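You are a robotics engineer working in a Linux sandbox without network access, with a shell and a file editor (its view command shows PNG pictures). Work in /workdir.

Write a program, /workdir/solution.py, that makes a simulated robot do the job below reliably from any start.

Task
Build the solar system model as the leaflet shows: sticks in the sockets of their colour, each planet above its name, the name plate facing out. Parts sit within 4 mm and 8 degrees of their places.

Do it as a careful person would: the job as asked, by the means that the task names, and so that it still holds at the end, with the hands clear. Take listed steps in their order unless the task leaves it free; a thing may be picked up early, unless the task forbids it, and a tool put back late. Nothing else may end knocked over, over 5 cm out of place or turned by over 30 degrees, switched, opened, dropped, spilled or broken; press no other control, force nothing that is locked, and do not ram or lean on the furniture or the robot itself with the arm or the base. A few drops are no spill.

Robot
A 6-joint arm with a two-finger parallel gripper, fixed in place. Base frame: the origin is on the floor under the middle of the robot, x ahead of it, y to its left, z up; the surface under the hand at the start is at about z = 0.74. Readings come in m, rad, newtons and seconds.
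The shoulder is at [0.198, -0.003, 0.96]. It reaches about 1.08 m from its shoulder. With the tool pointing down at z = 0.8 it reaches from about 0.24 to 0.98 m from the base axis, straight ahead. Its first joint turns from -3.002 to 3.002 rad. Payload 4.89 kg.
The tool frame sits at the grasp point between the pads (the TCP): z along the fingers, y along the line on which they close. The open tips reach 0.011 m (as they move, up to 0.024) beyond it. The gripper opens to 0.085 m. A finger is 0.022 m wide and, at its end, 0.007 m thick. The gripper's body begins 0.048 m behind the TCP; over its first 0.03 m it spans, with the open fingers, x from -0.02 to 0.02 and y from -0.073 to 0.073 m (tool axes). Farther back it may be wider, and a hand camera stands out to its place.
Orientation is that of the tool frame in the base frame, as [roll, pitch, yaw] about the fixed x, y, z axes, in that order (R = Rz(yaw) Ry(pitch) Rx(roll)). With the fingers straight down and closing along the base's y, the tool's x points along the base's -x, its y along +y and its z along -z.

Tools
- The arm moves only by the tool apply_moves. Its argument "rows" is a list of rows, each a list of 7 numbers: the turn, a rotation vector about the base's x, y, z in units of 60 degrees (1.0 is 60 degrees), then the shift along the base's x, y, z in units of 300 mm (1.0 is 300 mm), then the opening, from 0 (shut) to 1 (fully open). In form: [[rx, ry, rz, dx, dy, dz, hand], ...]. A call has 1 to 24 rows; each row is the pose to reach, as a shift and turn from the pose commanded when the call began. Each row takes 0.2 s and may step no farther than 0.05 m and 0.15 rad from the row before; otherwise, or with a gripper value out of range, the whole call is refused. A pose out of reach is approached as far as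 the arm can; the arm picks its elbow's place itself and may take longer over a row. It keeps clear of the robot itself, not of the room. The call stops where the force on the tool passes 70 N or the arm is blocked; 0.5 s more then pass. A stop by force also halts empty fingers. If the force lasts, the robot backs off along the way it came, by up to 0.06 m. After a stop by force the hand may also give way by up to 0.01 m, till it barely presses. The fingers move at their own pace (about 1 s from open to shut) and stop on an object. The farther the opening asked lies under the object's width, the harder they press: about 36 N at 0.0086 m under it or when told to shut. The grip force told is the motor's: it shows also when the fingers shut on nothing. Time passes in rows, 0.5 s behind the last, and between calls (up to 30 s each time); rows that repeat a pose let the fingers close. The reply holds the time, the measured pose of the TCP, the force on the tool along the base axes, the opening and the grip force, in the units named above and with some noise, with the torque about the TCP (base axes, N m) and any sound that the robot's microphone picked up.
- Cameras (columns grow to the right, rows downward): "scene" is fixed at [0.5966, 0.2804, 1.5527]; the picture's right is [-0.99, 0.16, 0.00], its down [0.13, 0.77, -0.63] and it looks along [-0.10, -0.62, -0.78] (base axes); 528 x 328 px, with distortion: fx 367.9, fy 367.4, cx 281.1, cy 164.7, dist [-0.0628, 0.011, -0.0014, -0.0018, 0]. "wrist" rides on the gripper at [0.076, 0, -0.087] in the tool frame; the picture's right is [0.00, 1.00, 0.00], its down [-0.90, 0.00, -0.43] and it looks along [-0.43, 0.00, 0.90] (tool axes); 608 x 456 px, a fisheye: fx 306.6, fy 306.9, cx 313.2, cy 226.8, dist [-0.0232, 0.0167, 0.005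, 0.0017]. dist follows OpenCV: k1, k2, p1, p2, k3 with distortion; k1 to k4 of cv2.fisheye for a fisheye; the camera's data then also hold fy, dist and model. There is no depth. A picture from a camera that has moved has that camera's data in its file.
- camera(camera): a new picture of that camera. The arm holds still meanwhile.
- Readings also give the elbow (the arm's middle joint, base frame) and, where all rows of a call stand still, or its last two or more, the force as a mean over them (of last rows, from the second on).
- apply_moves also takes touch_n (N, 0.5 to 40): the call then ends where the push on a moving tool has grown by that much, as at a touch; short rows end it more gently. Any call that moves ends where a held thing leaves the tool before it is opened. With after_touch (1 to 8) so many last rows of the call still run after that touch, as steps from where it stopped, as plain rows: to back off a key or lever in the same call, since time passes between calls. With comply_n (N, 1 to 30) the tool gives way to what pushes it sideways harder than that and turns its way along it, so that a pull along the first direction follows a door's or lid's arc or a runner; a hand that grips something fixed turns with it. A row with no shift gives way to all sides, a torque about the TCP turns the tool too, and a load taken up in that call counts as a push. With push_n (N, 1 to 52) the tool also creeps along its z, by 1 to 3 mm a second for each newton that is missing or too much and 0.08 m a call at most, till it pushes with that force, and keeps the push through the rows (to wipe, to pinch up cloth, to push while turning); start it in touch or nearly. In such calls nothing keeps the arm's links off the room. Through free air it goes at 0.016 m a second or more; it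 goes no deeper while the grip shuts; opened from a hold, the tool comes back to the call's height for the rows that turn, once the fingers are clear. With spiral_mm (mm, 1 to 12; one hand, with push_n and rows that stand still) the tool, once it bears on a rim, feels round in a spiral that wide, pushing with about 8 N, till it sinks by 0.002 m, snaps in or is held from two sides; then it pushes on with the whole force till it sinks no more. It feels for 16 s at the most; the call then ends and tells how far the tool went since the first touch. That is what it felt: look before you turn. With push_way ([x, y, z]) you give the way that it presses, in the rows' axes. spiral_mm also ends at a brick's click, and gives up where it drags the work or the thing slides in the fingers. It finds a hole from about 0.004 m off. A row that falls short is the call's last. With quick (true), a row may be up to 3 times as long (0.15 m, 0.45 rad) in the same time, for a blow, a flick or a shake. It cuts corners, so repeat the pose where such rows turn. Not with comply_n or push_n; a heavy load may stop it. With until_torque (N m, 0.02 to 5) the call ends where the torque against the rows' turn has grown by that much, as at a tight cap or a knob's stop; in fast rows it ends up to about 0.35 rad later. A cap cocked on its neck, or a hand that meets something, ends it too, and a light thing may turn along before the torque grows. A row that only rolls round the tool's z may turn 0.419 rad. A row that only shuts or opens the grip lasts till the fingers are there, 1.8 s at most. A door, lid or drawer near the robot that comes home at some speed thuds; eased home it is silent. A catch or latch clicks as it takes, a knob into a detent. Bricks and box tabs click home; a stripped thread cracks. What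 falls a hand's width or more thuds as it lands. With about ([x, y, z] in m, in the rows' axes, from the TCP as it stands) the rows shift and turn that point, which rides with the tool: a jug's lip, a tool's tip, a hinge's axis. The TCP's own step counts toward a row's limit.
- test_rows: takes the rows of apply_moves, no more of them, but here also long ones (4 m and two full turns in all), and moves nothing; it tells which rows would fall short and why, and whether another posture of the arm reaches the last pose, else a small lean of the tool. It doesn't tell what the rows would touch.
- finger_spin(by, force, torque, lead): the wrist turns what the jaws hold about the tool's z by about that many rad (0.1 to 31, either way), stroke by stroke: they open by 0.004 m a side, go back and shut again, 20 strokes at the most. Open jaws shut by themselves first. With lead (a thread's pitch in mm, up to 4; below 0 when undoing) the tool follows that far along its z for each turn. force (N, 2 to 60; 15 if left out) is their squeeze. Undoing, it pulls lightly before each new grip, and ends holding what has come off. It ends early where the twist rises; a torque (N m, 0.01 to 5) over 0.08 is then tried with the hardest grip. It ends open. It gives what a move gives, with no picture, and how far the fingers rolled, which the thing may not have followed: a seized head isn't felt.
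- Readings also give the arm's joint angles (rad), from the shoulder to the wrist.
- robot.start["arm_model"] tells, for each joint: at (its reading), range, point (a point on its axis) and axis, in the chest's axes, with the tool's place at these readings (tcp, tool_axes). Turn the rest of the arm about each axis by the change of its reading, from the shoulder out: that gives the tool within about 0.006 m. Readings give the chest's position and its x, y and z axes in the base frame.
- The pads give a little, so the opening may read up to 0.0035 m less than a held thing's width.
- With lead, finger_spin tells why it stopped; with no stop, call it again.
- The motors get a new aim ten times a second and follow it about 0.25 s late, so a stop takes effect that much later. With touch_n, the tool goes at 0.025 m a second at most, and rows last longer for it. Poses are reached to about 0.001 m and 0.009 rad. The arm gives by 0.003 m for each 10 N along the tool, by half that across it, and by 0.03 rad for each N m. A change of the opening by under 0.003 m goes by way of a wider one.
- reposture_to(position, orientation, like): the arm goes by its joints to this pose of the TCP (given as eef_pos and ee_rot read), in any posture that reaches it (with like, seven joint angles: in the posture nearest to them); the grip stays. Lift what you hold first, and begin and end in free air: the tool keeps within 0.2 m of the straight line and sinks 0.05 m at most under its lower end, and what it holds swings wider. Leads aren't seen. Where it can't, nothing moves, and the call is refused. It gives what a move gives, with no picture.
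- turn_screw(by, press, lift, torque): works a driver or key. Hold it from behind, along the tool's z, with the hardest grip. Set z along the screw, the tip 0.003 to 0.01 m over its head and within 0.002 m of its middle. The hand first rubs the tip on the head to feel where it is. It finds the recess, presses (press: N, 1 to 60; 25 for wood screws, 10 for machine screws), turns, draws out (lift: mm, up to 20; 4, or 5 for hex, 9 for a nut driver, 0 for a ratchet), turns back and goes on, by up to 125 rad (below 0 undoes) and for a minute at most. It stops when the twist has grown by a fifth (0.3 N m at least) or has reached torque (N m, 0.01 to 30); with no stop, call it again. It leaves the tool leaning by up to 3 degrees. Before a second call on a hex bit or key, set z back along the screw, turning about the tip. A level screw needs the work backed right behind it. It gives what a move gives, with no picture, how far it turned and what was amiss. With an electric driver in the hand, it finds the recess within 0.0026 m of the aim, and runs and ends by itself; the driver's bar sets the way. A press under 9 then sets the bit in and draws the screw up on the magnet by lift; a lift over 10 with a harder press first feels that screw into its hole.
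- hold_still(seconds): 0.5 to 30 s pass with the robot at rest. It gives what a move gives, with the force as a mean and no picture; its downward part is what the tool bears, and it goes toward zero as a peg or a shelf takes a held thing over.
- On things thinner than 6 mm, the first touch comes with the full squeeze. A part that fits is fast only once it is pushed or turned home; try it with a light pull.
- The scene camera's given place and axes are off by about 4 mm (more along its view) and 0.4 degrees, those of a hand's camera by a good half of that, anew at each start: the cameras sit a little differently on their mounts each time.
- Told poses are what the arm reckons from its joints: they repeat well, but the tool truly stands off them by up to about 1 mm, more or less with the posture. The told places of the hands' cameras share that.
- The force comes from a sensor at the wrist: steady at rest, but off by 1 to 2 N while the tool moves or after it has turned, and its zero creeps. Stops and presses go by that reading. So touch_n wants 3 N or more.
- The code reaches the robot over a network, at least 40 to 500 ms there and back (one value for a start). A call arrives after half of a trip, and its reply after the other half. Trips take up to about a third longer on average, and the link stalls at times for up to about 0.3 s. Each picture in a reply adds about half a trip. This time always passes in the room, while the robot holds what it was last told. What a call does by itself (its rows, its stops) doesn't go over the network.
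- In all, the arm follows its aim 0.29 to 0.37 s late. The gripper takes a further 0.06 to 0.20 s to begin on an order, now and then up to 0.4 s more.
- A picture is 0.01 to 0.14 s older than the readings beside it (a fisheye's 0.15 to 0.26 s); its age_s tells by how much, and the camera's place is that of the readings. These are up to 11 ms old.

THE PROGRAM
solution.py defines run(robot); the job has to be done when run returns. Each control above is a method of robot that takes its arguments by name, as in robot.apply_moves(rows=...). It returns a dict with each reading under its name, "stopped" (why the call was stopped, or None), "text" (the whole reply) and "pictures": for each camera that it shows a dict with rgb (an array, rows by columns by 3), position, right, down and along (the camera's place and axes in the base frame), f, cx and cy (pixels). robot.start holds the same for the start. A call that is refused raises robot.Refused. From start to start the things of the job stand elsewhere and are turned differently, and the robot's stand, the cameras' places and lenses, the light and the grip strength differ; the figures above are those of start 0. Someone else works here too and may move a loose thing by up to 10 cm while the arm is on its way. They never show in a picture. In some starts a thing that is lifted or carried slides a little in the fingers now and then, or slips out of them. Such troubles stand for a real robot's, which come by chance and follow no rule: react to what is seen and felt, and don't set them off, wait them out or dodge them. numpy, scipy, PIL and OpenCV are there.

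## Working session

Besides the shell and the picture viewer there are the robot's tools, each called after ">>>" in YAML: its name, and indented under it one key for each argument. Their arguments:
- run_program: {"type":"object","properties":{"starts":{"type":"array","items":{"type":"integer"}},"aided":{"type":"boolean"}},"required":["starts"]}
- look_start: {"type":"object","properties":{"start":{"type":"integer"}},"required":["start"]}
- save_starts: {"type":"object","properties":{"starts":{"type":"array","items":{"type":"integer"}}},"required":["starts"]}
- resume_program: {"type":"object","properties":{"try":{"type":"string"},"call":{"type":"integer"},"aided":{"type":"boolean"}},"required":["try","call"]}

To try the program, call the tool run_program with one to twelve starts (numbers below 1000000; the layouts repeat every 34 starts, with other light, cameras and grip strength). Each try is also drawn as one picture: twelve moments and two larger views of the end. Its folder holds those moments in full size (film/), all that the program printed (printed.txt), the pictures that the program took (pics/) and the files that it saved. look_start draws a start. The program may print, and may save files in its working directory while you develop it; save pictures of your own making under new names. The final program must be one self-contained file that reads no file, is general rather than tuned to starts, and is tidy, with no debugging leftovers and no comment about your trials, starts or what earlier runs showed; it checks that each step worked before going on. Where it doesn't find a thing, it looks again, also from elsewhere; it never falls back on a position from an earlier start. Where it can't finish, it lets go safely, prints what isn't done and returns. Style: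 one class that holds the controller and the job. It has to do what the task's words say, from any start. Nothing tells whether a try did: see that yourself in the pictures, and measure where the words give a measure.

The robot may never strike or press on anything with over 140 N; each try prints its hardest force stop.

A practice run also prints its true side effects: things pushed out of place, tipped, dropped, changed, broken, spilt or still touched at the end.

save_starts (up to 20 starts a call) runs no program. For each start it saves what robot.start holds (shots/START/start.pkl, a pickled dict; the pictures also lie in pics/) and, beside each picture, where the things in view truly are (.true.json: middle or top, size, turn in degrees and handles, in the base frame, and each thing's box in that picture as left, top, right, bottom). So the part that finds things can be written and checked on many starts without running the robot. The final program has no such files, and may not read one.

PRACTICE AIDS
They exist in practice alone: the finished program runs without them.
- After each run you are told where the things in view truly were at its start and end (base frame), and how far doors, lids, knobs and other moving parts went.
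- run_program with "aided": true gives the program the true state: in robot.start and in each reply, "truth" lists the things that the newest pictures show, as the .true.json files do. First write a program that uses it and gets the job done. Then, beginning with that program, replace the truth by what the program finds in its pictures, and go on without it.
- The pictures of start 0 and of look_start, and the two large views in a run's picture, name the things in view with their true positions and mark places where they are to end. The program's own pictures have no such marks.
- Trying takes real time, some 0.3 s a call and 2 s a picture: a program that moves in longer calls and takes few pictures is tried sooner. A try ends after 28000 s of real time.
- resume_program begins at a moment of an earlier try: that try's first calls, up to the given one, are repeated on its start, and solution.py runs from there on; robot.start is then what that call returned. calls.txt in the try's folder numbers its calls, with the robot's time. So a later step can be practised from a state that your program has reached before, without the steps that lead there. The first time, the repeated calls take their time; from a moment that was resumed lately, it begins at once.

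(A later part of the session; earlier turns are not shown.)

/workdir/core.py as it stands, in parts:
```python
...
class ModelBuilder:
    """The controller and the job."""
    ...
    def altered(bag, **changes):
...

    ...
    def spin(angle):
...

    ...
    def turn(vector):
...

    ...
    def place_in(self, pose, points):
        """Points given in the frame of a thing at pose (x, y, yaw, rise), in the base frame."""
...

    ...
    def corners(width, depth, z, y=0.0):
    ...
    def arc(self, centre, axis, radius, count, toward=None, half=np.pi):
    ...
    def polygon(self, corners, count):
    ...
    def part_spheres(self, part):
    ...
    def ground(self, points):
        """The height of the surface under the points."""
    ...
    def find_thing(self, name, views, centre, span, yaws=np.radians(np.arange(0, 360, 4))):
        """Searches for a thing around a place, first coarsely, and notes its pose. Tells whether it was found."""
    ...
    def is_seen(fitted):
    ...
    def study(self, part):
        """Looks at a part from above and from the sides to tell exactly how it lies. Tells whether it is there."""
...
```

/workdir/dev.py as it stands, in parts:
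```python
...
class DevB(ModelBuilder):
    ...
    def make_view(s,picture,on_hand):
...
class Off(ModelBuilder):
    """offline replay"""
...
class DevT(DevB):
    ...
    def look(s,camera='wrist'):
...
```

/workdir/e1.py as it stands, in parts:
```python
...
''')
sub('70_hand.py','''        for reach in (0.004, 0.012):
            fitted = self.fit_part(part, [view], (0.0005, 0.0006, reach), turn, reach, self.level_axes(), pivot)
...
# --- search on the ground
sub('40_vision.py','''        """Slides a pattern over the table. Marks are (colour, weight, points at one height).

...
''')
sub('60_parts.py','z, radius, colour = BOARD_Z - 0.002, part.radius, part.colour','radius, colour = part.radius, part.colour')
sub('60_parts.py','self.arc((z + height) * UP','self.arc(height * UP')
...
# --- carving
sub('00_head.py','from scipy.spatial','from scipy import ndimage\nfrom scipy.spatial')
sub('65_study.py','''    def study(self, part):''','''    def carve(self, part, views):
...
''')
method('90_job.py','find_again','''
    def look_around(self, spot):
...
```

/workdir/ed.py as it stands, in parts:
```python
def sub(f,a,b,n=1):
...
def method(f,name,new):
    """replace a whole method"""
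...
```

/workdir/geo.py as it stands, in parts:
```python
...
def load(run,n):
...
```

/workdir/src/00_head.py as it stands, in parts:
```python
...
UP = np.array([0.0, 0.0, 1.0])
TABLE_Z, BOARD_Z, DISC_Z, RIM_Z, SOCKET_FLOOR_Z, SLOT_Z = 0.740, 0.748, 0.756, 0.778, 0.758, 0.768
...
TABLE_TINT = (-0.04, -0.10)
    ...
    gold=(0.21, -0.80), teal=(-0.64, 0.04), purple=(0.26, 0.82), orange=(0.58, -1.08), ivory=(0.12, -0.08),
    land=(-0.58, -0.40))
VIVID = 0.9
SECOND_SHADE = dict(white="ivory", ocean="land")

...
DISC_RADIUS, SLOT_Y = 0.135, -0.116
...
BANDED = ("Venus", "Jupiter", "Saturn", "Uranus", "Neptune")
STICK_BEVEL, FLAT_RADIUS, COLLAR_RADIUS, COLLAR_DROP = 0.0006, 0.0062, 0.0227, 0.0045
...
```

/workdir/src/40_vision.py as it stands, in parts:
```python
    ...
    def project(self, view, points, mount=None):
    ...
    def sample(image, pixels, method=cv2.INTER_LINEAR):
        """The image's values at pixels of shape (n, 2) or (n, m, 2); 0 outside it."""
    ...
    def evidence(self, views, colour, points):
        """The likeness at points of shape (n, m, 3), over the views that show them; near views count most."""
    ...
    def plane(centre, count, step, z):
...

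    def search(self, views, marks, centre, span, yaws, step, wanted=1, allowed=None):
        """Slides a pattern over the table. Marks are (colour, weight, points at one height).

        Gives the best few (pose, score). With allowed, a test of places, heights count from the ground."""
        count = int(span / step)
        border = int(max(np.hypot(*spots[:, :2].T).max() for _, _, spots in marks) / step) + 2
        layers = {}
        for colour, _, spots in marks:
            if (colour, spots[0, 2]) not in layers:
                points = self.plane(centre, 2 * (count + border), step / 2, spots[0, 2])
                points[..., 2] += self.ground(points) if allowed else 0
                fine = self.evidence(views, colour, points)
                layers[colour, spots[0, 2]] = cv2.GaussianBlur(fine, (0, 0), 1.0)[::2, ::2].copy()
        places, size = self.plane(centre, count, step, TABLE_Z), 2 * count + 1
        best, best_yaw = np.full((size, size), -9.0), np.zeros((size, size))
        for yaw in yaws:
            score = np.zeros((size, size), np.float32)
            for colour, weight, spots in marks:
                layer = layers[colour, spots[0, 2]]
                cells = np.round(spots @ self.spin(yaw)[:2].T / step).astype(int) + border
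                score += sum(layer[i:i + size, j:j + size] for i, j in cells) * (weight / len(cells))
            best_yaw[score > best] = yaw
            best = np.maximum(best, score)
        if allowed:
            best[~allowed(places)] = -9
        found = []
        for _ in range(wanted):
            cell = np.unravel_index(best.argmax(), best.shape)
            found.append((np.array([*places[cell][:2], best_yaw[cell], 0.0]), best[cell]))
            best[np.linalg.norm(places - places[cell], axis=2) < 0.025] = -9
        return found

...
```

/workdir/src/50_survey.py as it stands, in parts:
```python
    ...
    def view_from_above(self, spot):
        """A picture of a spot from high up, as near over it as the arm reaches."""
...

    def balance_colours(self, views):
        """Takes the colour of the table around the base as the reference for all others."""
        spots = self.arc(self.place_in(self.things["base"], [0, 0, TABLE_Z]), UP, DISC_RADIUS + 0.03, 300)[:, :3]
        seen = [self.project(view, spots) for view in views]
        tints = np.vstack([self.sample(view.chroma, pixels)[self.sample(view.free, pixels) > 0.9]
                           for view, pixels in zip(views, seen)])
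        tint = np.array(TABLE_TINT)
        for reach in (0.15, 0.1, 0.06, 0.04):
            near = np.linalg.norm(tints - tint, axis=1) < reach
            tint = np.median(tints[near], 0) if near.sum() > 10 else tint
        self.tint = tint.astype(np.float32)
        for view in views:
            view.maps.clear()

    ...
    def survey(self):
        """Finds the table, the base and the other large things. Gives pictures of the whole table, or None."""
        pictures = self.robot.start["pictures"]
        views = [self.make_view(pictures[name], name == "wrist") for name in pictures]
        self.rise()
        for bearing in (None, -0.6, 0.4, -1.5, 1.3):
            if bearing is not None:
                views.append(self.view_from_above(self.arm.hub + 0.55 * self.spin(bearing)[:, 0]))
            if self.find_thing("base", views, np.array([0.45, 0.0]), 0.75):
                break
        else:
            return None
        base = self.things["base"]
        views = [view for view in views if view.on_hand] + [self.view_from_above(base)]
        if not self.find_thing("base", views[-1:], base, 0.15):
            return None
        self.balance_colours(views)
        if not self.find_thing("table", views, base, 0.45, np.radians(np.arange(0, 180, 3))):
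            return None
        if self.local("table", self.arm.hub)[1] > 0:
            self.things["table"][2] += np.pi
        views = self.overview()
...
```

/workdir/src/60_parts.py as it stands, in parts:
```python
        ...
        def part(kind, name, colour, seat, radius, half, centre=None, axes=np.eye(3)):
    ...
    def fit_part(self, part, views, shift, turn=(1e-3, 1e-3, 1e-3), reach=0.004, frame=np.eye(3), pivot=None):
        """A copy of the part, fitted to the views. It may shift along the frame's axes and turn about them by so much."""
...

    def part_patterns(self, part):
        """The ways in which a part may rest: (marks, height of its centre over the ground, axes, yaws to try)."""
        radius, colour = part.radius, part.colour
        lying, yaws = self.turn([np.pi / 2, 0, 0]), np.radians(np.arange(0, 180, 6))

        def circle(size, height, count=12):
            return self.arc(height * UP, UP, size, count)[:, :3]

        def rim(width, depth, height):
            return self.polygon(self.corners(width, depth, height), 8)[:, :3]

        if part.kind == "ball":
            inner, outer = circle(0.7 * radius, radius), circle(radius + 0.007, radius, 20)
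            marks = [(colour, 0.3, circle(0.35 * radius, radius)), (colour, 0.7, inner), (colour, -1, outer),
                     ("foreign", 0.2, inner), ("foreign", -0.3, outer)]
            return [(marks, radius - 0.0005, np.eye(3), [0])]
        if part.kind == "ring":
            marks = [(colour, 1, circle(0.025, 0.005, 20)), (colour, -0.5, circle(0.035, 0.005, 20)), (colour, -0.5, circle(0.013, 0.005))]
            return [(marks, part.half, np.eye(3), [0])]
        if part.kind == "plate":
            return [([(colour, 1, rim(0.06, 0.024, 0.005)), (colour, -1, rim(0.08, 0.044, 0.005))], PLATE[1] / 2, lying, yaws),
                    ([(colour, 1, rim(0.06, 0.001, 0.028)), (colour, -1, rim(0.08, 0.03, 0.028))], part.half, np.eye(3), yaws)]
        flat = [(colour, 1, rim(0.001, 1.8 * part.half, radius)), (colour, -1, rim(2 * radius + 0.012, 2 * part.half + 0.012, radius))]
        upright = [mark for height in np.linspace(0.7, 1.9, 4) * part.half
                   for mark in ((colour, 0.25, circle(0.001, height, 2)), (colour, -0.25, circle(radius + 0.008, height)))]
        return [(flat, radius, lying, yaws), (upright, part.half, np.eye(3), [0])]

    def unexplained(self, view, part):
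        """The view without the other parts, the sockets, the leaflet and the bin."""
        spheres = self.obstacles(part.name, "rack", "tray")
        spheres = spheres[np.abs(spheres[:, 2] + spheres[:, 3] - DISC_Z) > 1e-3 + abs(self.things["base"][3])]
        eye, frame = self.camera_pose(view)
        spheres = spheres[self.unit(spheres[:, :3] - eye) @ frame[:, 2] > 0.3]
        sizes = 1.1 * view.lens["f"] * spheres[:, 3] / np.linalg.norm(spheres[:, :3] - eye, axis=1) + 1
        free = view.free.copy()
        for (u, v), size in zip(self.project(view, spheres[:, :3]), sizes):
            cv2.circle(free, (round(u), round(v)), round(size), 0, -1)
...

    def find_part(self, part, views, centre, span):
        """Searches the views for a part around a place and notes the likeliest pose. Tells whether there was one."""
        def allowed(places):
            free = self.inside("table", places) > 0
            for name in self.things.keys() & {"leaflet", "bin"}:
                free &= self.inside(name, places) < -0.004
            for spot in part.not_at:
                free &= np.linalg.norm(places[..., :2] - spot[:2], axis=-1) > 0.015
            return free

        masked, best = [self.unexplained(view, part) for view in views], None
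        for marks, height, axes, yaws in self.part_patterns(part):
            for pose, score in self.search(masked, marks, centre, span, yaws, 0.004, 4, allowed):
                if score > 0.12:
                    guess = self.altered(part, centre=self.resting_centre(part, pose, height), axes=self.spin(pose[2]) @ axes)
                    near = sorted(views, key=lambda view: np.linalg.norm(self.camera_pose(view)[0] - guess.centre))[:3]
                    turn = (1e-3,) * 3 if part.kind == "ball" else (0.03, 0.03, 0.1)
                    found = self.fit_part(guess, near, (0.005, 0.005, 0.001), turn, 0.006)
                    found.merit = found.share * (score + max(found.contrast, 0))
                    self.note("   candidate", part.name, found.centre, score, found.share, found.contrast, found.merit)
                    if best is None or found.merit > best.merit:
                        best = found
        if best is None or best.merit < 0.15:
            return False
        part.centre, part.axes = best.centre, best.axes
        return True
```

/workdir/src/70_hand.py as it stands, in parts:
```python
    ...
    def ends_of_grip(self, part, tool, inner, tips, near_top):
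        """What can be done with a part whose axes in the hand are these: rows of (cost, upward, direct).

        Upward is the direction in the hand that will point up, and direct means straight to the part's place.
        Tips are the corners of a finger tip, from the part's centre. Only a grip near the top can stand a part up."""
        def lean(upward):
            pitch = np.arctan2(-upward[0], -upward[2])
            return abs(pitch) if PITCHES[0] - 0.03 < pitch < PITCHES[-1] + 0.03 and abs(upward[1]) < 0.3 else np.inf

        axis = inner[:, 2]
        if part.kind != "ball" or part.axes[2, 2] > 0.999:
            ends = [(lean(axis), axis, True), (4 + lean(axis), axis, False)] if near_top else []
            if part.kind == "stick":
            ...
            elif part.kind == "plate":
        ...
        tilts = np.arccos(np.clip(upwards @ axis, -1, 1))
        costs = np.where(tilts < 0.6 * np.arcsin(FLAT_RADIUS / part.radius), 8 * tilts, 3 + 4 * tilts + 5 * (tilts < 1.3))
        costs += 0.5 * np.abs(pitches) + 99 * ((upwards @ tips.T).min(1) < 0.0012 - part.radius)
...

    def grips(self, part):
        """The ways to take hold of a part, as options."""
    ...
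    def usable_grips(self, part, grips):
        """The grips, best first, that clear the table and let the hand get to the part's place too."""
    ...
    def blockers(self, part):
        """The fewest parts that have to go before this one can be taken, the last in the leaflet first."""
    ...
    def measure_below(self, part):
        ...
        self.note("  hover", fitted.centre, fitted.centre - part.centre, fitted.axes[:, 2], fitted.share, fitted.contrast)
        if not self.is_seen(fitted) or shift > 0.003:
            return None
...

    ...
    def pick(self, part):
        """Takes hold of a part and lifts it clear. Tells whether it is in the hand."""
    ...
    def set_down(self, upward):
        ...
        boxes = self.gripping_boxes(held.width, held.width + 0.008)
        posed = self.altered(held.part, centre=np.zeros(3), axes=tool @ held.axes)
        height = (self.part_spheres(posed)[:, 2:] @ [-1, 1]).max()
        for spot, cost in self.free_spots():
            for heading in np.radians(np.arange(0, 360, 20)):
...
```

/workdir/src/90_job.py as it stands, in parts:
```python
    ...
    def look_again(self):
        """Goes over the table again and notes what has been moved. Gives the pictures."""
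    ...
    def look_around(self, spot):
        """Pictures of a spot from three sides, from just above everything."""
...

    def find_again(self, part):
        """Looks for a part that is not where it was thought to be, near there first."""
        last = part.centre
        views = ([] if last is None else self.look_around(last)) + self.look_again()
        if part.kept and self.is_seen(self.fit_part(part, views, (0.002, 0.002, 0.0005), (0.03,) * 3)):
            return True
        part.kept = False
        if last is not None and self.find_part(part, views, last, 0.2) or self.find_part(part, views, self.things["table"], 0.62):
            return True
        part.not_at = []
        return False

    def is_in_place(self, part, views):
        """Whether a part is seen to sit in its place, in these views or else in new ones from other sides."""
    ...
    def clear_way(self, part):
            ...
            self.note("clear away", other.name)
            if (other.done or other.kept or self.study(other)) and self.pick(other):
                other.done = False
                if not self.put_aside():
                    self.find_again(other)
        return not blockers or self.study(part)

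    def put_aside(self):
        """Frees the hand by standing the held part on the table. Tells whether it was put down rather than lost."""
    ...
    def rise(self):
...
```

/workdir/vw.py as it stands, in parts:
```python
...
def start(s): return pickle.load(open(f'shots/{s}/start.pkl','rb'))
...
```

```bash
cd /workdir && cat > e2.py <<'EOF'
from ed import *
sub('00_head.py','''    land=(-0.58, -0.40))''','''    land=(-0.58, -0.40), sand=(0.20, -0.18))''')
sub('00_head.py','ocean="land")','ocean="land", brown="sand")')
method('40_vision.py','search','''
    def search(self, views, marks, centre, span, yaws, step, wanted=1, allowed=None):
        """Slides a pattern over the table. Marks are (colour, weight, points).

        Gives the best few (pose, score). With allowed, a test of places, heights count from the ground."""
        count = int(span / step)
        border = int(max(np.hypot(*spots[:, :2].T).max() for _, _, spots in marks) / step) + 2
        dots = [((colour, round(z / 0.004) * 0.004), weight / len(spots), (x, y)) for colour, weight, spots in marks for x, y, z in spots]
        layers = {}
        for colour, z in {dot[0] for dot in dots}:
            points = self.plane(centre, 2 * (count + border), step / 2, z)
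            points[..., 2] += self.ground(points) if allowed else 0
            layers[colour, z] = cv2.GaussianBlur(self.evidence(views, colour, points), (0, 0), 1.0)[::2, ::2].copy()
        places, size = self.plane(centre, count, step, TABLE_Z), 2 * count + 1
        best, best_yaw = np.full((size, size), -9.0), np.zeros((size, size))
        for yaw in yaws:
            cells = np.round([dot[2] for dot in dots] @ self.spin(yaw)[:2, :2].T / step).astype(int) + border
            score = sum(weight * layers[layer][i:i + size, j:j + size] for (layer, weight, _), (i, j) in zip(dots, cells))
            best_yaw[score > best] = yaw
            best = np.maximum(best, score)
        if allowed:
            best[~allowed(places)] = -9
        found = []
        for _ in range(wanted):
            cell = np.unravel_index(best.argmax(), best.shape)
            found.append((np.array([*places[cell][:2], best_yaw[cell], 0.0]), best[cell]))
            best[np.linalg.norm(places - places[cell], axis=2) < 0.025] = -9
        return found
''')
method('60_parts.py','part_patterns','''
    def part_patterns(self, part):
        """The ways in which a part may lie, lean or stand: (marks, height of its centre over the ground, axes, yaws to try)."""
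        radius, colour = part.radius, part.colour

        def circle(size, count=12, height=0.0):
            return self.arc(height * UP, UP, size, count)[:, :3]

        def rim(width, height):
            return self.polygon(self.corners(width, height, 0), 7)[:, [0, 2, 1]]

        if part.kind == "ball":
            inner, outer = circle(0.7 * radius, 12, radius), circle(radius + 0.007, 20, radius)
            marks = [(colour, 0.3, circle(0.35 * radius, 12, radius)), (colour, 0.7, inner), (colour, -1, outer),
                     ("foreign", 0.2, inner), ("foreign", -0.3, outer)]
            return [(marks, radius - 0.0005, np.eye(3), [0])]
        if part.kind == "ring":
            inner, outer = circle(0.025, 20), np.vstack([circle(0.035, 20), circle(0.013)])
        elif part.kind == "plate":
            inner, outer = rim(0.06, 0.024), rim(0.08, 0.044)
        else:
            inner = np.linspace(-0.9, 0.9, 9)[:, None] * part.half * UP
            outer = np.vstack([inner + [side * (radius + 0.006), 0, 0] for side in (1, -1)] + [inner[::8] * 1.3] * 2)
        patterns = []
        for tilt in np.radians([0, 25, 47, 68, 90]):
            axes = self.turn([tilt, 0, 0])
            height = self.height_of(part, axes)
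            marks = [(colour, weight, spots @ axes.T + height * UP) for weight, spots in ((1, inner), (-1, outer))]
            patterns.append((marks, height, axes, np.radians(np.arange(0, 360, 8))))
        return patterns

    def height_of(self, part, axes):
        """How high a part's centre is over its lowest point."""
        spheres = self.part_spheres(self.altered(part, centre=np.zeros(3), axes=axes))
        return (spheres[:, 3] - spheres[:, 2]).max()
''')
sub('70_hand.py','''        posed = self.altered(held.part, centre=np.zeros(3), axes=tool @ held.axes)
        height = (self.part_spheres(posed)[:, 2:] @ [-1, 1]).max()
''','''        height = self.height_of(held.part, tool @ held.axes)
''')
sub('60_parts.py','''                    turn = (1e-3,) * 3 if part.kind == "ball" else (0.03, 0.03, 0.1)
                    found = self.fit_part(guess, near, (0.005, 0.005, 0.001), turn, 0.006)''','''                    rise, turn = (0.001, 1e-3) if part.kind == "ball" else (0.003, 0.1)
                    found = self.fit_part(guess, near, (0.005, 0.005, rise), (turn,) * 3, 0.006)''')
method('50_survey.py','balance_colours','''
    def table_tint(self, views):
        """The colour that the table around the base has in these views."""
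        spots = self.arc(self.place_in(self.things["base"], [0, 0, TABLE_Z]), UP, DISC_RADIUS + 0.03, 300)[:, :3]
        seen = [self.project(view, spots) for view in views]
        tints = np.vstack([self.sample(view.chroma, pixels)[self.sample(view.free, pixels) > 0.9]
                           for view, pixels in zip(views, seen)])
        tint = np.array(TABLE_TINT)
        for reach in (0.15, 0.1, 0.06, 0.04):
            near = np.linalg.norm(tints - tint, axis=1) < reach
            tint = np.median(tints[near], 0) if near.sum() > 10 else tint
        return tint.astype(np.float32)

    def balance_colours(self, views):
        """Takes the table's colour in the hand camera as the reference for all others, and matches the scene camera to it."""
        self.tint = self.table_tint([view for view in views if view.on_hand])
        for view in views:
            view.chroma += 0 if view.on_hand else self.tint - self.table_tint([view])
            view.maps.clear()
''')
sub('50_survey.py','''        pictures = self.robot.start["pictures"]
        views = [self.make_view(pictures[name], name == "wrist") for name in pictures]
        self.rise()
''','''        self.rise()
        views = [self.look("scene"), self.look()]
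''')
sub('50_survey.py','views = [view for view in views if view.on_hand] + [self.view_from_above(base)]','views.append(self.view_from_above(base))')
method('90_job.py','find_again','''
    def find_again(self, part):
        """Looks for a part that is not where it was thought to be, near there first."""
        last = self.things["base"] if part.centre is None else part.centre
        views = self.look_around(last) + self.look_again()
        if part.kept and self.is_seen(self.fit_part(part, views, (0.002, 0.002, 0.0005), (0.03,) * 3)):
            return True
        part.kept = False
        if self.find_part(part, views, last, 0.2, 0.4) or self.find_part(part, views, self.things["table"], 0.62):
            return True
        part.centre, part.not_at = None, []
        return False
''')
sub('60_parts.py','def find_part(self, part, views, centre, span):','def find_part(self, part, views, centre, span, least=0.15):')
sub('60_parts.py','best.merit < 0.15','best.merit < least')
sub('90_job.py','''            if (other.done or other.kept or self.study(other)) and self.pick(other):
                other.done = False
                if not self.put_aside():
                    self.find_again(other)
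''','''            if not ((other.done or other.kept or self.study(other)) and self.pick(other)):
                return False
            other.done = False
            if not self.put_aside():
                self.find_again(other)
''')
sub('70_hand.py','''        costs = np.where(tilts < 0.6 * np.arcsin(FLAT_RADIUS / part.radius), 8 * tilts, 3 + 4 * tilts + 5 * (tilts < 1.3))''',
'''        unreadable = (tilts < 1.3) * (part.name not in (*BANDED, "Earth"))
        costs = np.where(tilts < 0.6 * np.arcsin(FLAT_RADIUS / part.radius), 8 * tilts, 3 + 4 * tilts + 5 * unreadable)''')
sub('70_hand.py','if not self.is_seen(fitted) or shift > 0.003:','if not self.is_seen(fitted) or shift > 0.004:')
EOF
python3 e2.py && ./mk.sh && cat > t14.py <<'EOF'
from dev import *
import time
o=Off('020_start47',196); views=[o.view(k) for k in range(189,197)]
p=[p for p in o.parts if p.name=='ring'][0]
t=time.time(); print(o.find_part(p,views,p.centre,0.2),p.centre,p.axes[:,2],time.time()-t)
o.quiet=True
t=time.time(); print(o.find_part(p,views,o.things['table'],0.62),p.centre,p.axes[:,2],time.time()-t)
o.quiet=False
print(o.blockers(p))
for _,g in zip(range(3),o.usable_grips(p,o.grips(p))): print(g.position,g.axes[:,2],g.room,g.cost,g.held.direct)
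for k,c in ((151,[0.2695,-0.6845,0.763]),(152,[0.2695,-0.6845,0.763]),(153,[0.2695,-0.6845,0.763]),(166,[0.615,-0.379,0.859]),(115,[0.492,-0.613,0.763])):
    o=Off('020_start47',k); v=o.view(k); p=[p for p in o.parts if p.name=='Jupiter'][0]; c=np.array(c)
    f=o.fit_part(o.altered(p,centre=c),[v],(0.003,0.003,0.002),reach=0.004); print(f.centre,f.share,f.contrast)
EOF
python3 t14.py; cat t9.py
```

```text
   candidate ring [ 0.5431 -0.2586  0.7585] 0.1876 0.2950 0.1122 0.0884
   candidate ring [ 0.7703 -0.1968  0.7499] 0.1847 0.2831 0.1250 0.0877
   candidate ring [ 0.648  -0.0878  0.749 ] 0.1313 0.2834 0.0360 0.0474
   candidate ring [ 0.7924 -0.1718  0.7495] 0.1245 0.1871 0.0777 0.0378
   candidate ring [ 0.5308 -0.2605  0.7823] 0.2235 0.3972 0.4511 0.2679
   candidate ring [ 0.7677 -0.1921  0.7597] 0.1508 0.2102 0.1120 0.0552
   candidate ring [ 0.5671 -0.2603  0.7701] 0.1345 0.2586 0.0138 0.0383
   candidate ring [ 0.6492 -0.0942  0.7588] 0.1215 0.3045 0.0154 0.0417
   candidate ring [ 0.535  -0.2596  0.782 ] 0.4418 0.9185 0.7477 1.0926
   candidate ring [ 0.5627 -0.2637  0.7809] 0.1748 0.2940 0.1660 0.1002
   candidate ring [ 0.7639 -0.1942  0.7703] 0.1294 0.2618 0.0536 0.0479
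   candidate ring [ 0.5412 -0.2221  0.7736] 0.1292 0.3122 0.0539 0.0572
   candidate ring [ 0.5351 -0.2596  0.7824] 0.3274 0.7864 0.5969 0.7268
   candidate ring [ 0.5647 -0.2685  0.7878] 0.1406 0.3248 0.1617 0.0982
   candidate ring [ 0.5542 -0.2278  0.7877] 0.1383 0.3484 0.1254 0.0919
   candidate ring [ 0.538  -0.2594  0.7844] 0.2384 0.4657 0.2045 0.2063
   candidate ring [ 0.5652 -0.2769  0.7878] 0.1457 0.3881 0.0764 0.0862
   candidate ring [ 0.5175 -0.2831  0.7837] 0.1457 0.3375 0.1099 0.0863
   candidate ring [ 0.5506 -0.2254  0.7864] 0.1272 0.3600 0.0539 0.0652
True [ 0.535  -0.2596  0.782 ] [-0.789  -0.2235  0.5723] 3.0778427124023438
True [ 0.535  -0.2596  0.782 ] [-0.7887 -0.2236  0.5727] 18.432548761367798
[]
[ 0.535  -0.2596  0.7953] [ 0.  0. -1.] 0.008953752470248552 0.9609525520017245 True
[ 0.5328 -0.2603  0.7951] [ 0.1671  0.0474 -0.9848] 0.008937285467981755 0.9609525520017246 True
[ 0.5339 -0.2599  0.7952] [ 0.0839  0.0238 -0.9962] 0.008899308664028488 0.9609525520017245 True
[ 0.27   -0.684   0.7622] 0.6458333333333334 0.6318141563485066
[ 0.2697 -0.6846  0.762 ] 0.9166666666666666 0.5559994153057536
[ 0.2699 -0.6845  0.7623] 0.8333333333333334 0.5558612818519274
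[ 0.6155 -0.3792  0.8584] 0.75 0.6191238776470224
[ 0.4932 -0.6128  0.7612] 0.7083333333333334 0.3791994334508975
from dev import *
import sys
from multiprocessing import Pool
def one(run):
    o,views=surveyed(run); log=[]; o.note=lambda *w: log.append(w)
    t=o.raw(0)['reading'].get('truth',[]); out=[]
    for p in o.parts:
        if p.centre is None:
            log.clear(); o.find_part(p,views,o.things['table'],0.62)
            c=sorted([w for w in log],key=lambda w:-w[-1]); far=[w[-1] for w in c if np.linalg.norm(w[2]-c[0][2])>0.03]
            x=[x for x in t if 'planet' in x['name'] and NAMES.get(x['name'].split()[0])==p.name]
            e=np.linalg.norm(np.array(x[0]['centre'])-p.centre) if x and p.centre is not None else -.001
            out.append(f"{p.name[:3]} e{e*1000:.0f} {c[0][-1]:.2f}/{far[0] if far else 0:.2f}")
    return run+' '+'|'.join(out)
if __name__=='__main__':
    with Pool(2) as P:
        for r in P.map(one,sys.argv[1:]): print(r)
```

```bash
cd /workdir && python3 t9.py $(ls runs | grep "^01[3-9]\|^020_start47") 2>&1 | tail -30; cat > t16.py <<'EOF'
from dev import *
from multiprocessing import Pool
def one(s):
    st=pickle.load(open(f'shots/{s}/start.pkl','rb')); o=ModelBuilder(Bag(start=st)); log=[]; o.note=lambda *w: log.append(w)
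    views=[o.make_view(st['pictures'][n],n=='wrist') for n in('scene','wrist')]
    ok=o.find_thing("base", views, np.array([0.45, 0.0]), 0.75)
    if not ok: return f'{s} nobase {log}'
    try: o.balance_colours(views)
    except Exception as e: return f'{s} {e}'
    o.find_thing("table", views, o.things['base'], 0.45, np.radians(np.arange(0, 180, 3)))
    b=log[-1][2]; rel=o.spin(b[2]).T@np.append((o.things['base']-b)[:2],0)
    return f"{s} base {log[0][3]:.2f} table {b} {log[-1][3]:.2f} {log[-1][4]:.2f} rel {rel[:2]}"
with Pool(2) as P:
    for r in P.map(one,range(40)): print(r)
EOF
python3 t16.py
```

```text
multiprocessing.pool.RemoteTraceback: 
"""
Traceback (most recent call last):
  File "/workdir/t9.py", line 5, in one
    o,views=surveyed(run); log=[]; o.note=lambda *w: log.append(w)
            ~~~~~~~~^^^^^
  File "/workdir/dev.py", line 94, in surveyed
    m=re.search(r'v(\d+)\] calibrate \[(.*?)\] (\S+) \[(.*?)\]',L); o.state(int(m.group(1))); vals=np.array(m.group(2).split(),float)
                                                                                ^^^^^^^
AttributeError: 'NoneType' object has no attribute 'group'
"""

The above exception was the direct cause of the following exception:

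Traceback (most recent call last):
  File "/workdir/t9.py", line 17, in <module>
    for r in P.map(one,sys.argv[1:]): print(r)
             ~~~~~^^^^^^^^^^^^^^^^^^
AttributeError: 'NoneType' object has no attribute 'group'
0 base 1.12 table [ 0.6372 -0.4232  0.786   0.    ] 0.45 0.69 rel [0.0105 0.1752]
1 base 1.20 table [ 0.6362 -0.4951  0.7882 -0.    ] 0.39 0.57 rel [0.0111 0.1702]
2 base 1.30 table [ 0.903  -0.1092  1.5678  0.    ] 0.52 0.52 rel [0.0256 0.2216]
3 base 1.37 table [ 0.6385 -0.3616  0.79   -0.    ] 0.42 0.59 rel [0.0294 0.1941]
4 base 1.21 table [ 0.6011 -0.4573  0.7813 -0.    ] 0.40 0.44 rel [0.1039 0.2077]
5 base 1.23 table [ 0.6472  0.1519  1.5724 -0.    ] 0.34 0.63 rel [0.0241 0.2428]
6 base 1.21 table [ 0.7374 -0.4694  0.7934  0.0001] 0.41 0.56 rel [-0.0211  0.1682]
7 base 1.50 table [ 0.6502  0.1567  1.5737 -0.0001] 0.47 0.67 rel [0.0072 0.1843]
8 base 1.22 table [ 0.665  -0.5274  0.789  -0.    ] 0.68 0.66 rel [0.0031 0.1639]
9 base 1.27 table [ 0.7433 -0.3914  0.787   0.0001] 0.53 0.54 rel [0.0124 0.1932]
10 base 1.26 table [ 0.6365 -0.5705  0.7852  0.    ] 0.40 0.60 rel [-0.0009  0.1883]
11 base 1.39 table [ 0.6775 -0.5286  0.7878  0.0001] 0.48 0.54 rel [0.0122 0.179 ]
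12 base 1.23 table [ 0.8599 -0.5615  2.3537  0.    ] 0.33 0.35 rel [0.375  0.0529]
13 base 0.96 table [ 0.7022 -0.4176  0.7858  0.0001] 0.42 0.57 rel [-0.0064  0.1696]
14 base 1.43 table [ 0.5678 -0.4249  0.7853  0.0001] 0.69 0.75 rel [0.0162 0.2341]
15 base 1.06 table [ 0.6931 -0.4304  0.7796 -0.0001] 0.61 0.64 rel [0.0151 0.1604]
16 base 1.27 table [ 0.704  -0.3559  0.79   -0.0001] 0.54 0.61 rel [0.0245 0.169 ]
17 base 1.05 table [ 0.7111 -0.4258  0.784   0.    ] 0.57 0.62 rel [-0.0032  0.1566]
18 base 1.36 table [ 0.6849 -0.4524  0.7926  0.    ] 0.47 0.65 rel [0.0135 0.163 ]
19 base 1.42 table [ 0.6562  0.1055  1.5726 -0.    ] 0.57 0.58 rel [0.0084 0.1846]
20 base 1.33 table [ 0.6588  0.2023  1.5697 -0.    ] 0.79 0.73 rel [-0.0001  0.2455]
21 base 1.36 table [ 0.5744 -0.4873  0.788  -0.    ] 0.35 0.54 rel [0.108  0.1835]
22 base 1.09 table [ 0.707  -0.4287  0.7807  0.    ] 0.49 0.58 rel [0.009  0.1622]
23 base 0.99 table [ 0.7447 -0.3898  0.7946 -0.0001] 0.50 0.50 rel [0.0183 0.1809]
24 base 1.19 table [ 0.6286 -0.3594  0.7843  0.    ] 0.48 0.57 rel [0.0088 0.252 ]
25 base 1.32 table [ 0.7116 -0.498   0.7886  0.    ] 0.40 0.66 rel [-0.0111  0.1732]
26 base 1.28 table [ 0.6381 -0.4931  0.7891 -0.    ] 0.40 0.48 rel [0.0138 0.2258]
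27 base 1.27 table [ 0.6634 -0.3199  0.7869 -0.    ] 0.52 0.76 rel [0.0213 0.1713]
28 base 1.38 table [ 0.7112 -0.3533  0.7855  0.    ] 0.42 0.54 rel [0.0094 0.2256]
29 base 1.22 table [ 0.7001 -0.374   0.7959  0.    ] 0.39 0.50 rel [0.0291 0.2076]
30 base 1.34 table [ 0.6426 -0.4215  0.7845  0.0001] 0.43 0.49 rel [-0.0163  0.1711]
31 base 1.42 table [ 0.6415 -0.4139  0.7778 -0.    ] 0.36 0.53 rel [-0.0078  0.1832]
32 base 1.22 table [ 0.5971 -0.3922  0.7797 -0.0001] 0.63 0.72 rel [0.017 0.221]
33 base 1.44 table [ 0.5598 -0.4314  0.7836 -0.0001] 0.60 0.60 rel [0.0166 0.1905]
34 base 0.98 table [ 0.6356 -0.4281  0.7808 -0.    ] 0.53 0.54 rel [0.0311 0.1753]
35 base 1.19 table [ 0.625  -0.507   0.7813  0.0001] 0.43 0.45 rel [0.0318 0.1683]
36 base 1.11 table [ 0.8989 -0.0984  1.5696 -0.0001] 0.64 0.73 rel [0.0253 0.2196]
37 base 1.44 table [ 0.6416 -0.346   0.7801 -0.0001] 0.50 0.56 rel [0.0146 0.1897]
38 base 1.44 table [ 0.6742 -0.3858  0.7772  0.    ] 0.51 0.55 rel [-0.0018  0.2099]
39 base 1.39 table [0.6554 0.1534 1.5682 0.    ] 0.49 0.49 rel [0.0179 0.2488]
```

```bash
cd /workdir && wc -l src/*.py && cat src/50_survey.py && cat t16.py
```

```text
    83 src/00_head.py
   101 src/10_geom.py
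   127 src/20_world.py
   207 src/30_motion.py
   206 src/40_vision.py
   158 src/50_survey.py
   156 src/60_parts.py
   107 src/62_axis.py
   103 src/65_study.py
   428 src/70_hand.py
   163 src/90_job.py
  1839 total
    # ------------------------------------------------------------------ the things on the table

    def thing_marks(self, name):
        """The pattern of colours by which a thing is found."""
        def rim(size, z, count=8):
            return self.polygon(self.corners(*size, z), count)[:, :3]

        def circle(centre, radius, count):
            return self.arc(np.array(centre, float), UP, radius, count)[:, :3]

        if name == "base":
            marks = [("navy", 1, circle([0, 0, DISC_Z], 0.123, 24)), ("navy", -1, circle([0, 0, DISC_Z], 0.152, 24))]
            return marks + [(colour, 0.25, np.array([self.socket_spot(n, RIM_Z - 0.004) for n in SOCKETS if SOCKETS[n][2] == colour]))
                            for colour in ("red", "yellow", "green", "blue")]
        if name == "leaflet":
            sheet = [("paper", 0.25, self.leaflet_spots(np.linspace(-0.2, 0.2, 9), up)) for up in (0.008, 0.285)]
            sheet += [("paper", 0.25, self.leaflet_spots([-0.11, 0.02, 0.06, 0.18], 0.045))]
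            discs = [("navy", 0.4, self.leaflet_spots([-0.06, -0.03, 0.10, 0.125], 0.035)),
                     ("navy", 0.4, self.leaflet_spots([-0.18, -0.15, -0.09, 0.0, 0.08, 0.16], 0.205))]
            return sheet + discs + [("table", 0.3, np.column_stack([np.linspace(-0.2, 0.2, 9), np.full((9, 2), (-0.015, TABLE_Z))]))]
        size = np.array(SIZES[name])
        if name == "table":
            return [("table", 1, rim(size - 0.04, TABLE_Z, 14)), ("table", -1, rim(size + 0.04, TABLE_Z, 14))]
        if name == "bin":
            return [("paper", 0.6, rim(size - 0.02, BIN_Z)), ("table", -0.4, rim(size - 0.02, BIN_Z)),
                    ("paper", -0.3, rim(size + 0.05, BIN_Z)), ("cloth", 0.6, rim(size / 3, 0.81, 3))]
        marks = [("wood", 1, rim(size - 0.02, BOARD_Z)), ("wood", -1, rim(size + 0.02, BOARD_Z))]
        if name == "tray":
            return marks + [("cream", 0.25, circle([0, PEDESTAL_Y, 0.76], 0.025, 10))]
        return marks + [(colour, 0.15, np.array([[x, y, 0.785] for c, x, y in CUPS if c == colour]))
                        for colour in ("red", "yellow", "green", "blue")]

    def thing_outline(self, name, pose, eye):
        if name == "base":
            pieces = [(self.arc(self.place_in(pose, [0, 0, DISC_Z]), UP, DISC_RADIUS, 100), "navy")]
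            filled = [part.seat for part in self.parts if part.done]
            rims = []
            for socket in SOCKETS:
                top, extra = self.place_in(pose, self.socket_spot(socket, RIM_Z)), 0.002 * (socket == "Sun")
                if socket in filled:
                    rims.append(self.rod_outline(top - 0.02 * UP, top, 0.009 + 1.5 * extra, eye, 5, (False, False)))
                else:
                    rims += [self.arc(top, UP, 0.0051 + extra, 12), self.arc(top, UP, 0.009 + 1.5 * extra, 10, top - eye, 1.4)]
            return pieces + [(np.vstack(rims), None)]
        if name == "leaflet":
            corners = self.leaflet_spots(np.array([-1, 1, 1, -1]) * LEAFLET_WIDTH / 2, np.array([0, 0, 1, 1]) * LEAFLET_HEIGHT)
            return [(self.polygon(self.place_in(pose, corners), 25), "paper")]
        z, colour = dict(table=(TABLE_Z, "table"), bin=(BIN_Z, "paper")).get(name, (BOARD_Z, "wood"))
        return [(self.polygon(self.place_in(pose, self.corners(*SIZES[name], z)), 25), colour)]

    def fit_thing(self, name, views, pose, reach):
        return self.fit(views, lambda x, eye: self.thing_outline(name, x, eye), pose, [0.01, 0.01, 0.05, 0.0003], reach)

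    def find_thing(self, name, views, centre, span, yaws=np.radians(np.arange(0, 360, 4))):
        """Searches for a thing around a place, first coarsely, and notes its pose. Tells whether it was found."""
        marks = self.thing_marks(name)
        (pose, _), = self.search(views, marks, centre, span, yaws, 0.02 if name == "table" else 0.01)
        (pose, score), = self.search(views, marks, pose, 0.024, pose[2] + np.radians(np.arange(-8, 8.1, 1)), 0.004)
        fit = self.fit_thing(name, views, pose, 0.008)
        self.note("find", name, fit.values, score, fit.share)
        if score < 0.35:
            return False
        self.things[name] = fit.values
        return True

    def bearing(self, spot):
        return np.arctan2(*(spot[:2] - self.arm.hub[:2])[::-1])

    def view_from_above(self, spot):
        """A picture of a spot from high up, as near over it as the arm reaches."""
        heading, distance = self.bearing(spot), np.linalg.norm(spot[:2] - self.arm.hub[:2])
        for radius in np.clip(distance + 0.03, (0.36, 0.45, 0.45), (0.8, 0.72, 0.6)):
            position = np.append(self.arm.hub[:2] + radius * self.spin(heading)[:2, 0], OVERVIEW_Z)
            if self.travel(position, self.downward(heading, np.clip(2.2 * (distance + 0.03 - radius), 0, 0.5) - 0.2)):
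                break
        return self.look()

    def overview(self):
        """Pictures of the whole table top."""
        spots = [(-0.33, -0.15, 0), (-0.02, -0.22, 0), (0.15, 0.02, 0), (0.44, 0.06, 0), (0.4, -0.22, 0)]
        spots = self.place_in(self.things["table"], spots)
        if np.linalg.norm(spots[-1, :2] - self.position[:2]) < np.linalg.norm(spots[0, :2] - self.position[:2]):
            spots = spots[::-1]
        return [self.view_from_above(spot) for spot in spots]

    def table_tint(self, views):
        """The colour that the table around the base has in these views."""
        spots = self.arc(self.place_in(self.things["base"], [0, 0, TABLE_Z]), UP, DISC_RADIUS + 0.03, 300)[:, :3]
        seen = [self.project(view, spots) for view in views]
        tints = np.vstack([self.sample(view.chroma, pixels)[self.sample(view.free, pixels) > 0.9]
                           for view, pixels in zip(views, seen)])
        tint = np.array(TABLE_TINT)
        for reach in (0.15, 0.1, 0.06, 0.04):
            near = np.linalg.norm(tints - tint, axis=1) < reach
            tint = np.median(tints[near], 0) if near.sum() > 10 else tint
        return tint.astype(np.float32)

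    def balance_colours(self, views):
        """Takes the table's colour in the hand camera as the reference for all others, and matches the scene camera to it."""
        self.tint = self.table_tint([view for view in views if view.on_hand])
        for view in views:
            view.chroma += 0 if view.on_hand else self.tint - self.table_tint([view])
            view.maps.clear()

    def calibrate(self):
        """Looks at the base with the hand turned several ways, which tells how the camera sits on the hand."""
        centre = self.place_in(self.things["base"], [0, 0, 0.88])
        away = self.bearing(centre) - 0.25
        views = []
        for turn, pitch, rise in ((2.6, 0, 0), (1.3, 0, 0.04), (0, 0, 0), (0, -0.4, 0.08), (-1.3, 0, 0), (-2.6, 0, 0.04)):
            axes = self.downward(away + turn, pitch)
            if self.travel(centre + rise * UP - 0.01 * axes[:, 0], axes):
                views.append(self.look())
        if len(views) < 3:
            return False
        self.balance_colours(views)
        spread = [0.005, 0.005, 0.02, 0.0004] + [0.003] * 3 + [0.005] * 3
        fit = self.fit(views, lambda x, eye: self.thing_outline("base", x, eye),
                       np.append(self.things["base"], self.mount), spread, 0.005, with_mount=True)
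        self.note("calibrate", fit.values, fit.share, self.tint)
        if fit.share < 0.6:
            return False
        self.things["base"], self.mount = fit.values[:4], fit.values[4:]
        return True

    def survey(self):
        """Finds the table, the base and the other large things. Gives pictures of the whole table, or None."""
        self.rise()
        views = [self.look("scene"), self.look()]
        for bearing in (None, -0.6, 0.4, -1.5, 1.3):
            if bearing is not None:
                views.append(self.view_from_above(self.arm.hub + 0.55 * self.spin(bearing)[:, 0]))
            if self.find_thing("base", views, np.array([0.45, 0.0]), 0.75):
                break
        else:
            return None
        base = self.things["base"]
        views.append(self.view_from_above(base))
        if not self.find_thing("base", views[-1:], base, 0.15):
            return None
        self.balance_colours(views)
        if not self.find_thing("table", views, base, 0.45, np.radians(np.arange(0, 180, 3))):
            return None
        if self.local("table", self.arm.hub)[1] > 0:
            self.things["table"][2] += np.pi
        views = self.overview()
        table = self.things["table"] = self.fit_thing("table", views, self.things["table"], 0.02).values
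        if not all([self.find_thing(name, views, table, 0.6) for name in ("base", "rack", "tray", "leaflet")]):
            return None
        self.find_thing("bin", views, table, 0.6, table[2] + np.radians([-8, -4, 0, 4, 8, 82, 86, 90, 94, 98]))
        if not self.calibrate():
            return None
        for view in views:
            view.maps.clear()
        for name in ("rack", "tray", "leaflet"):
            self.things[name] = self.fit_thing(name, views, self.things[name], 0.004).values
        return views

from dev import *
from multiprocessing import Pool
def one(s):
    st=pickle.load(open(f'shots/{s}/start.pkl','rb')); o=ModelBuilder(Bag(start=st)); log=[]; o.note=lambda *w: log.append(w)
    views=[o.make_view(st['pictures'][n],n=='wrist') for n in('scene','wrist')]
    ok=o.find_thing("base", views, np.array([0.45, 0.0]), 0.75)
    if not ok: return f'{s} nobase {log}'
    try: o.balance_colours(views)
    except Exception as e: return f'{s} {e}'
    o.find_thing("table", views, o.things['base'], 0.45, np.radians(np.arange(0, 180, 3)))
    b=log[-1][2]; rel=o.spin(b[2]).T@np.append((o.things['base']-b)[:2],0)
    return f"{s} base {log[0][3]:.2f} table {b} {log[-1][3]:.2f} {log[-1][4]:.2f} rel {rel[:2]}"
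with Pool(2) as P:
    for r in P.map(one,range(40)): print(r)
```

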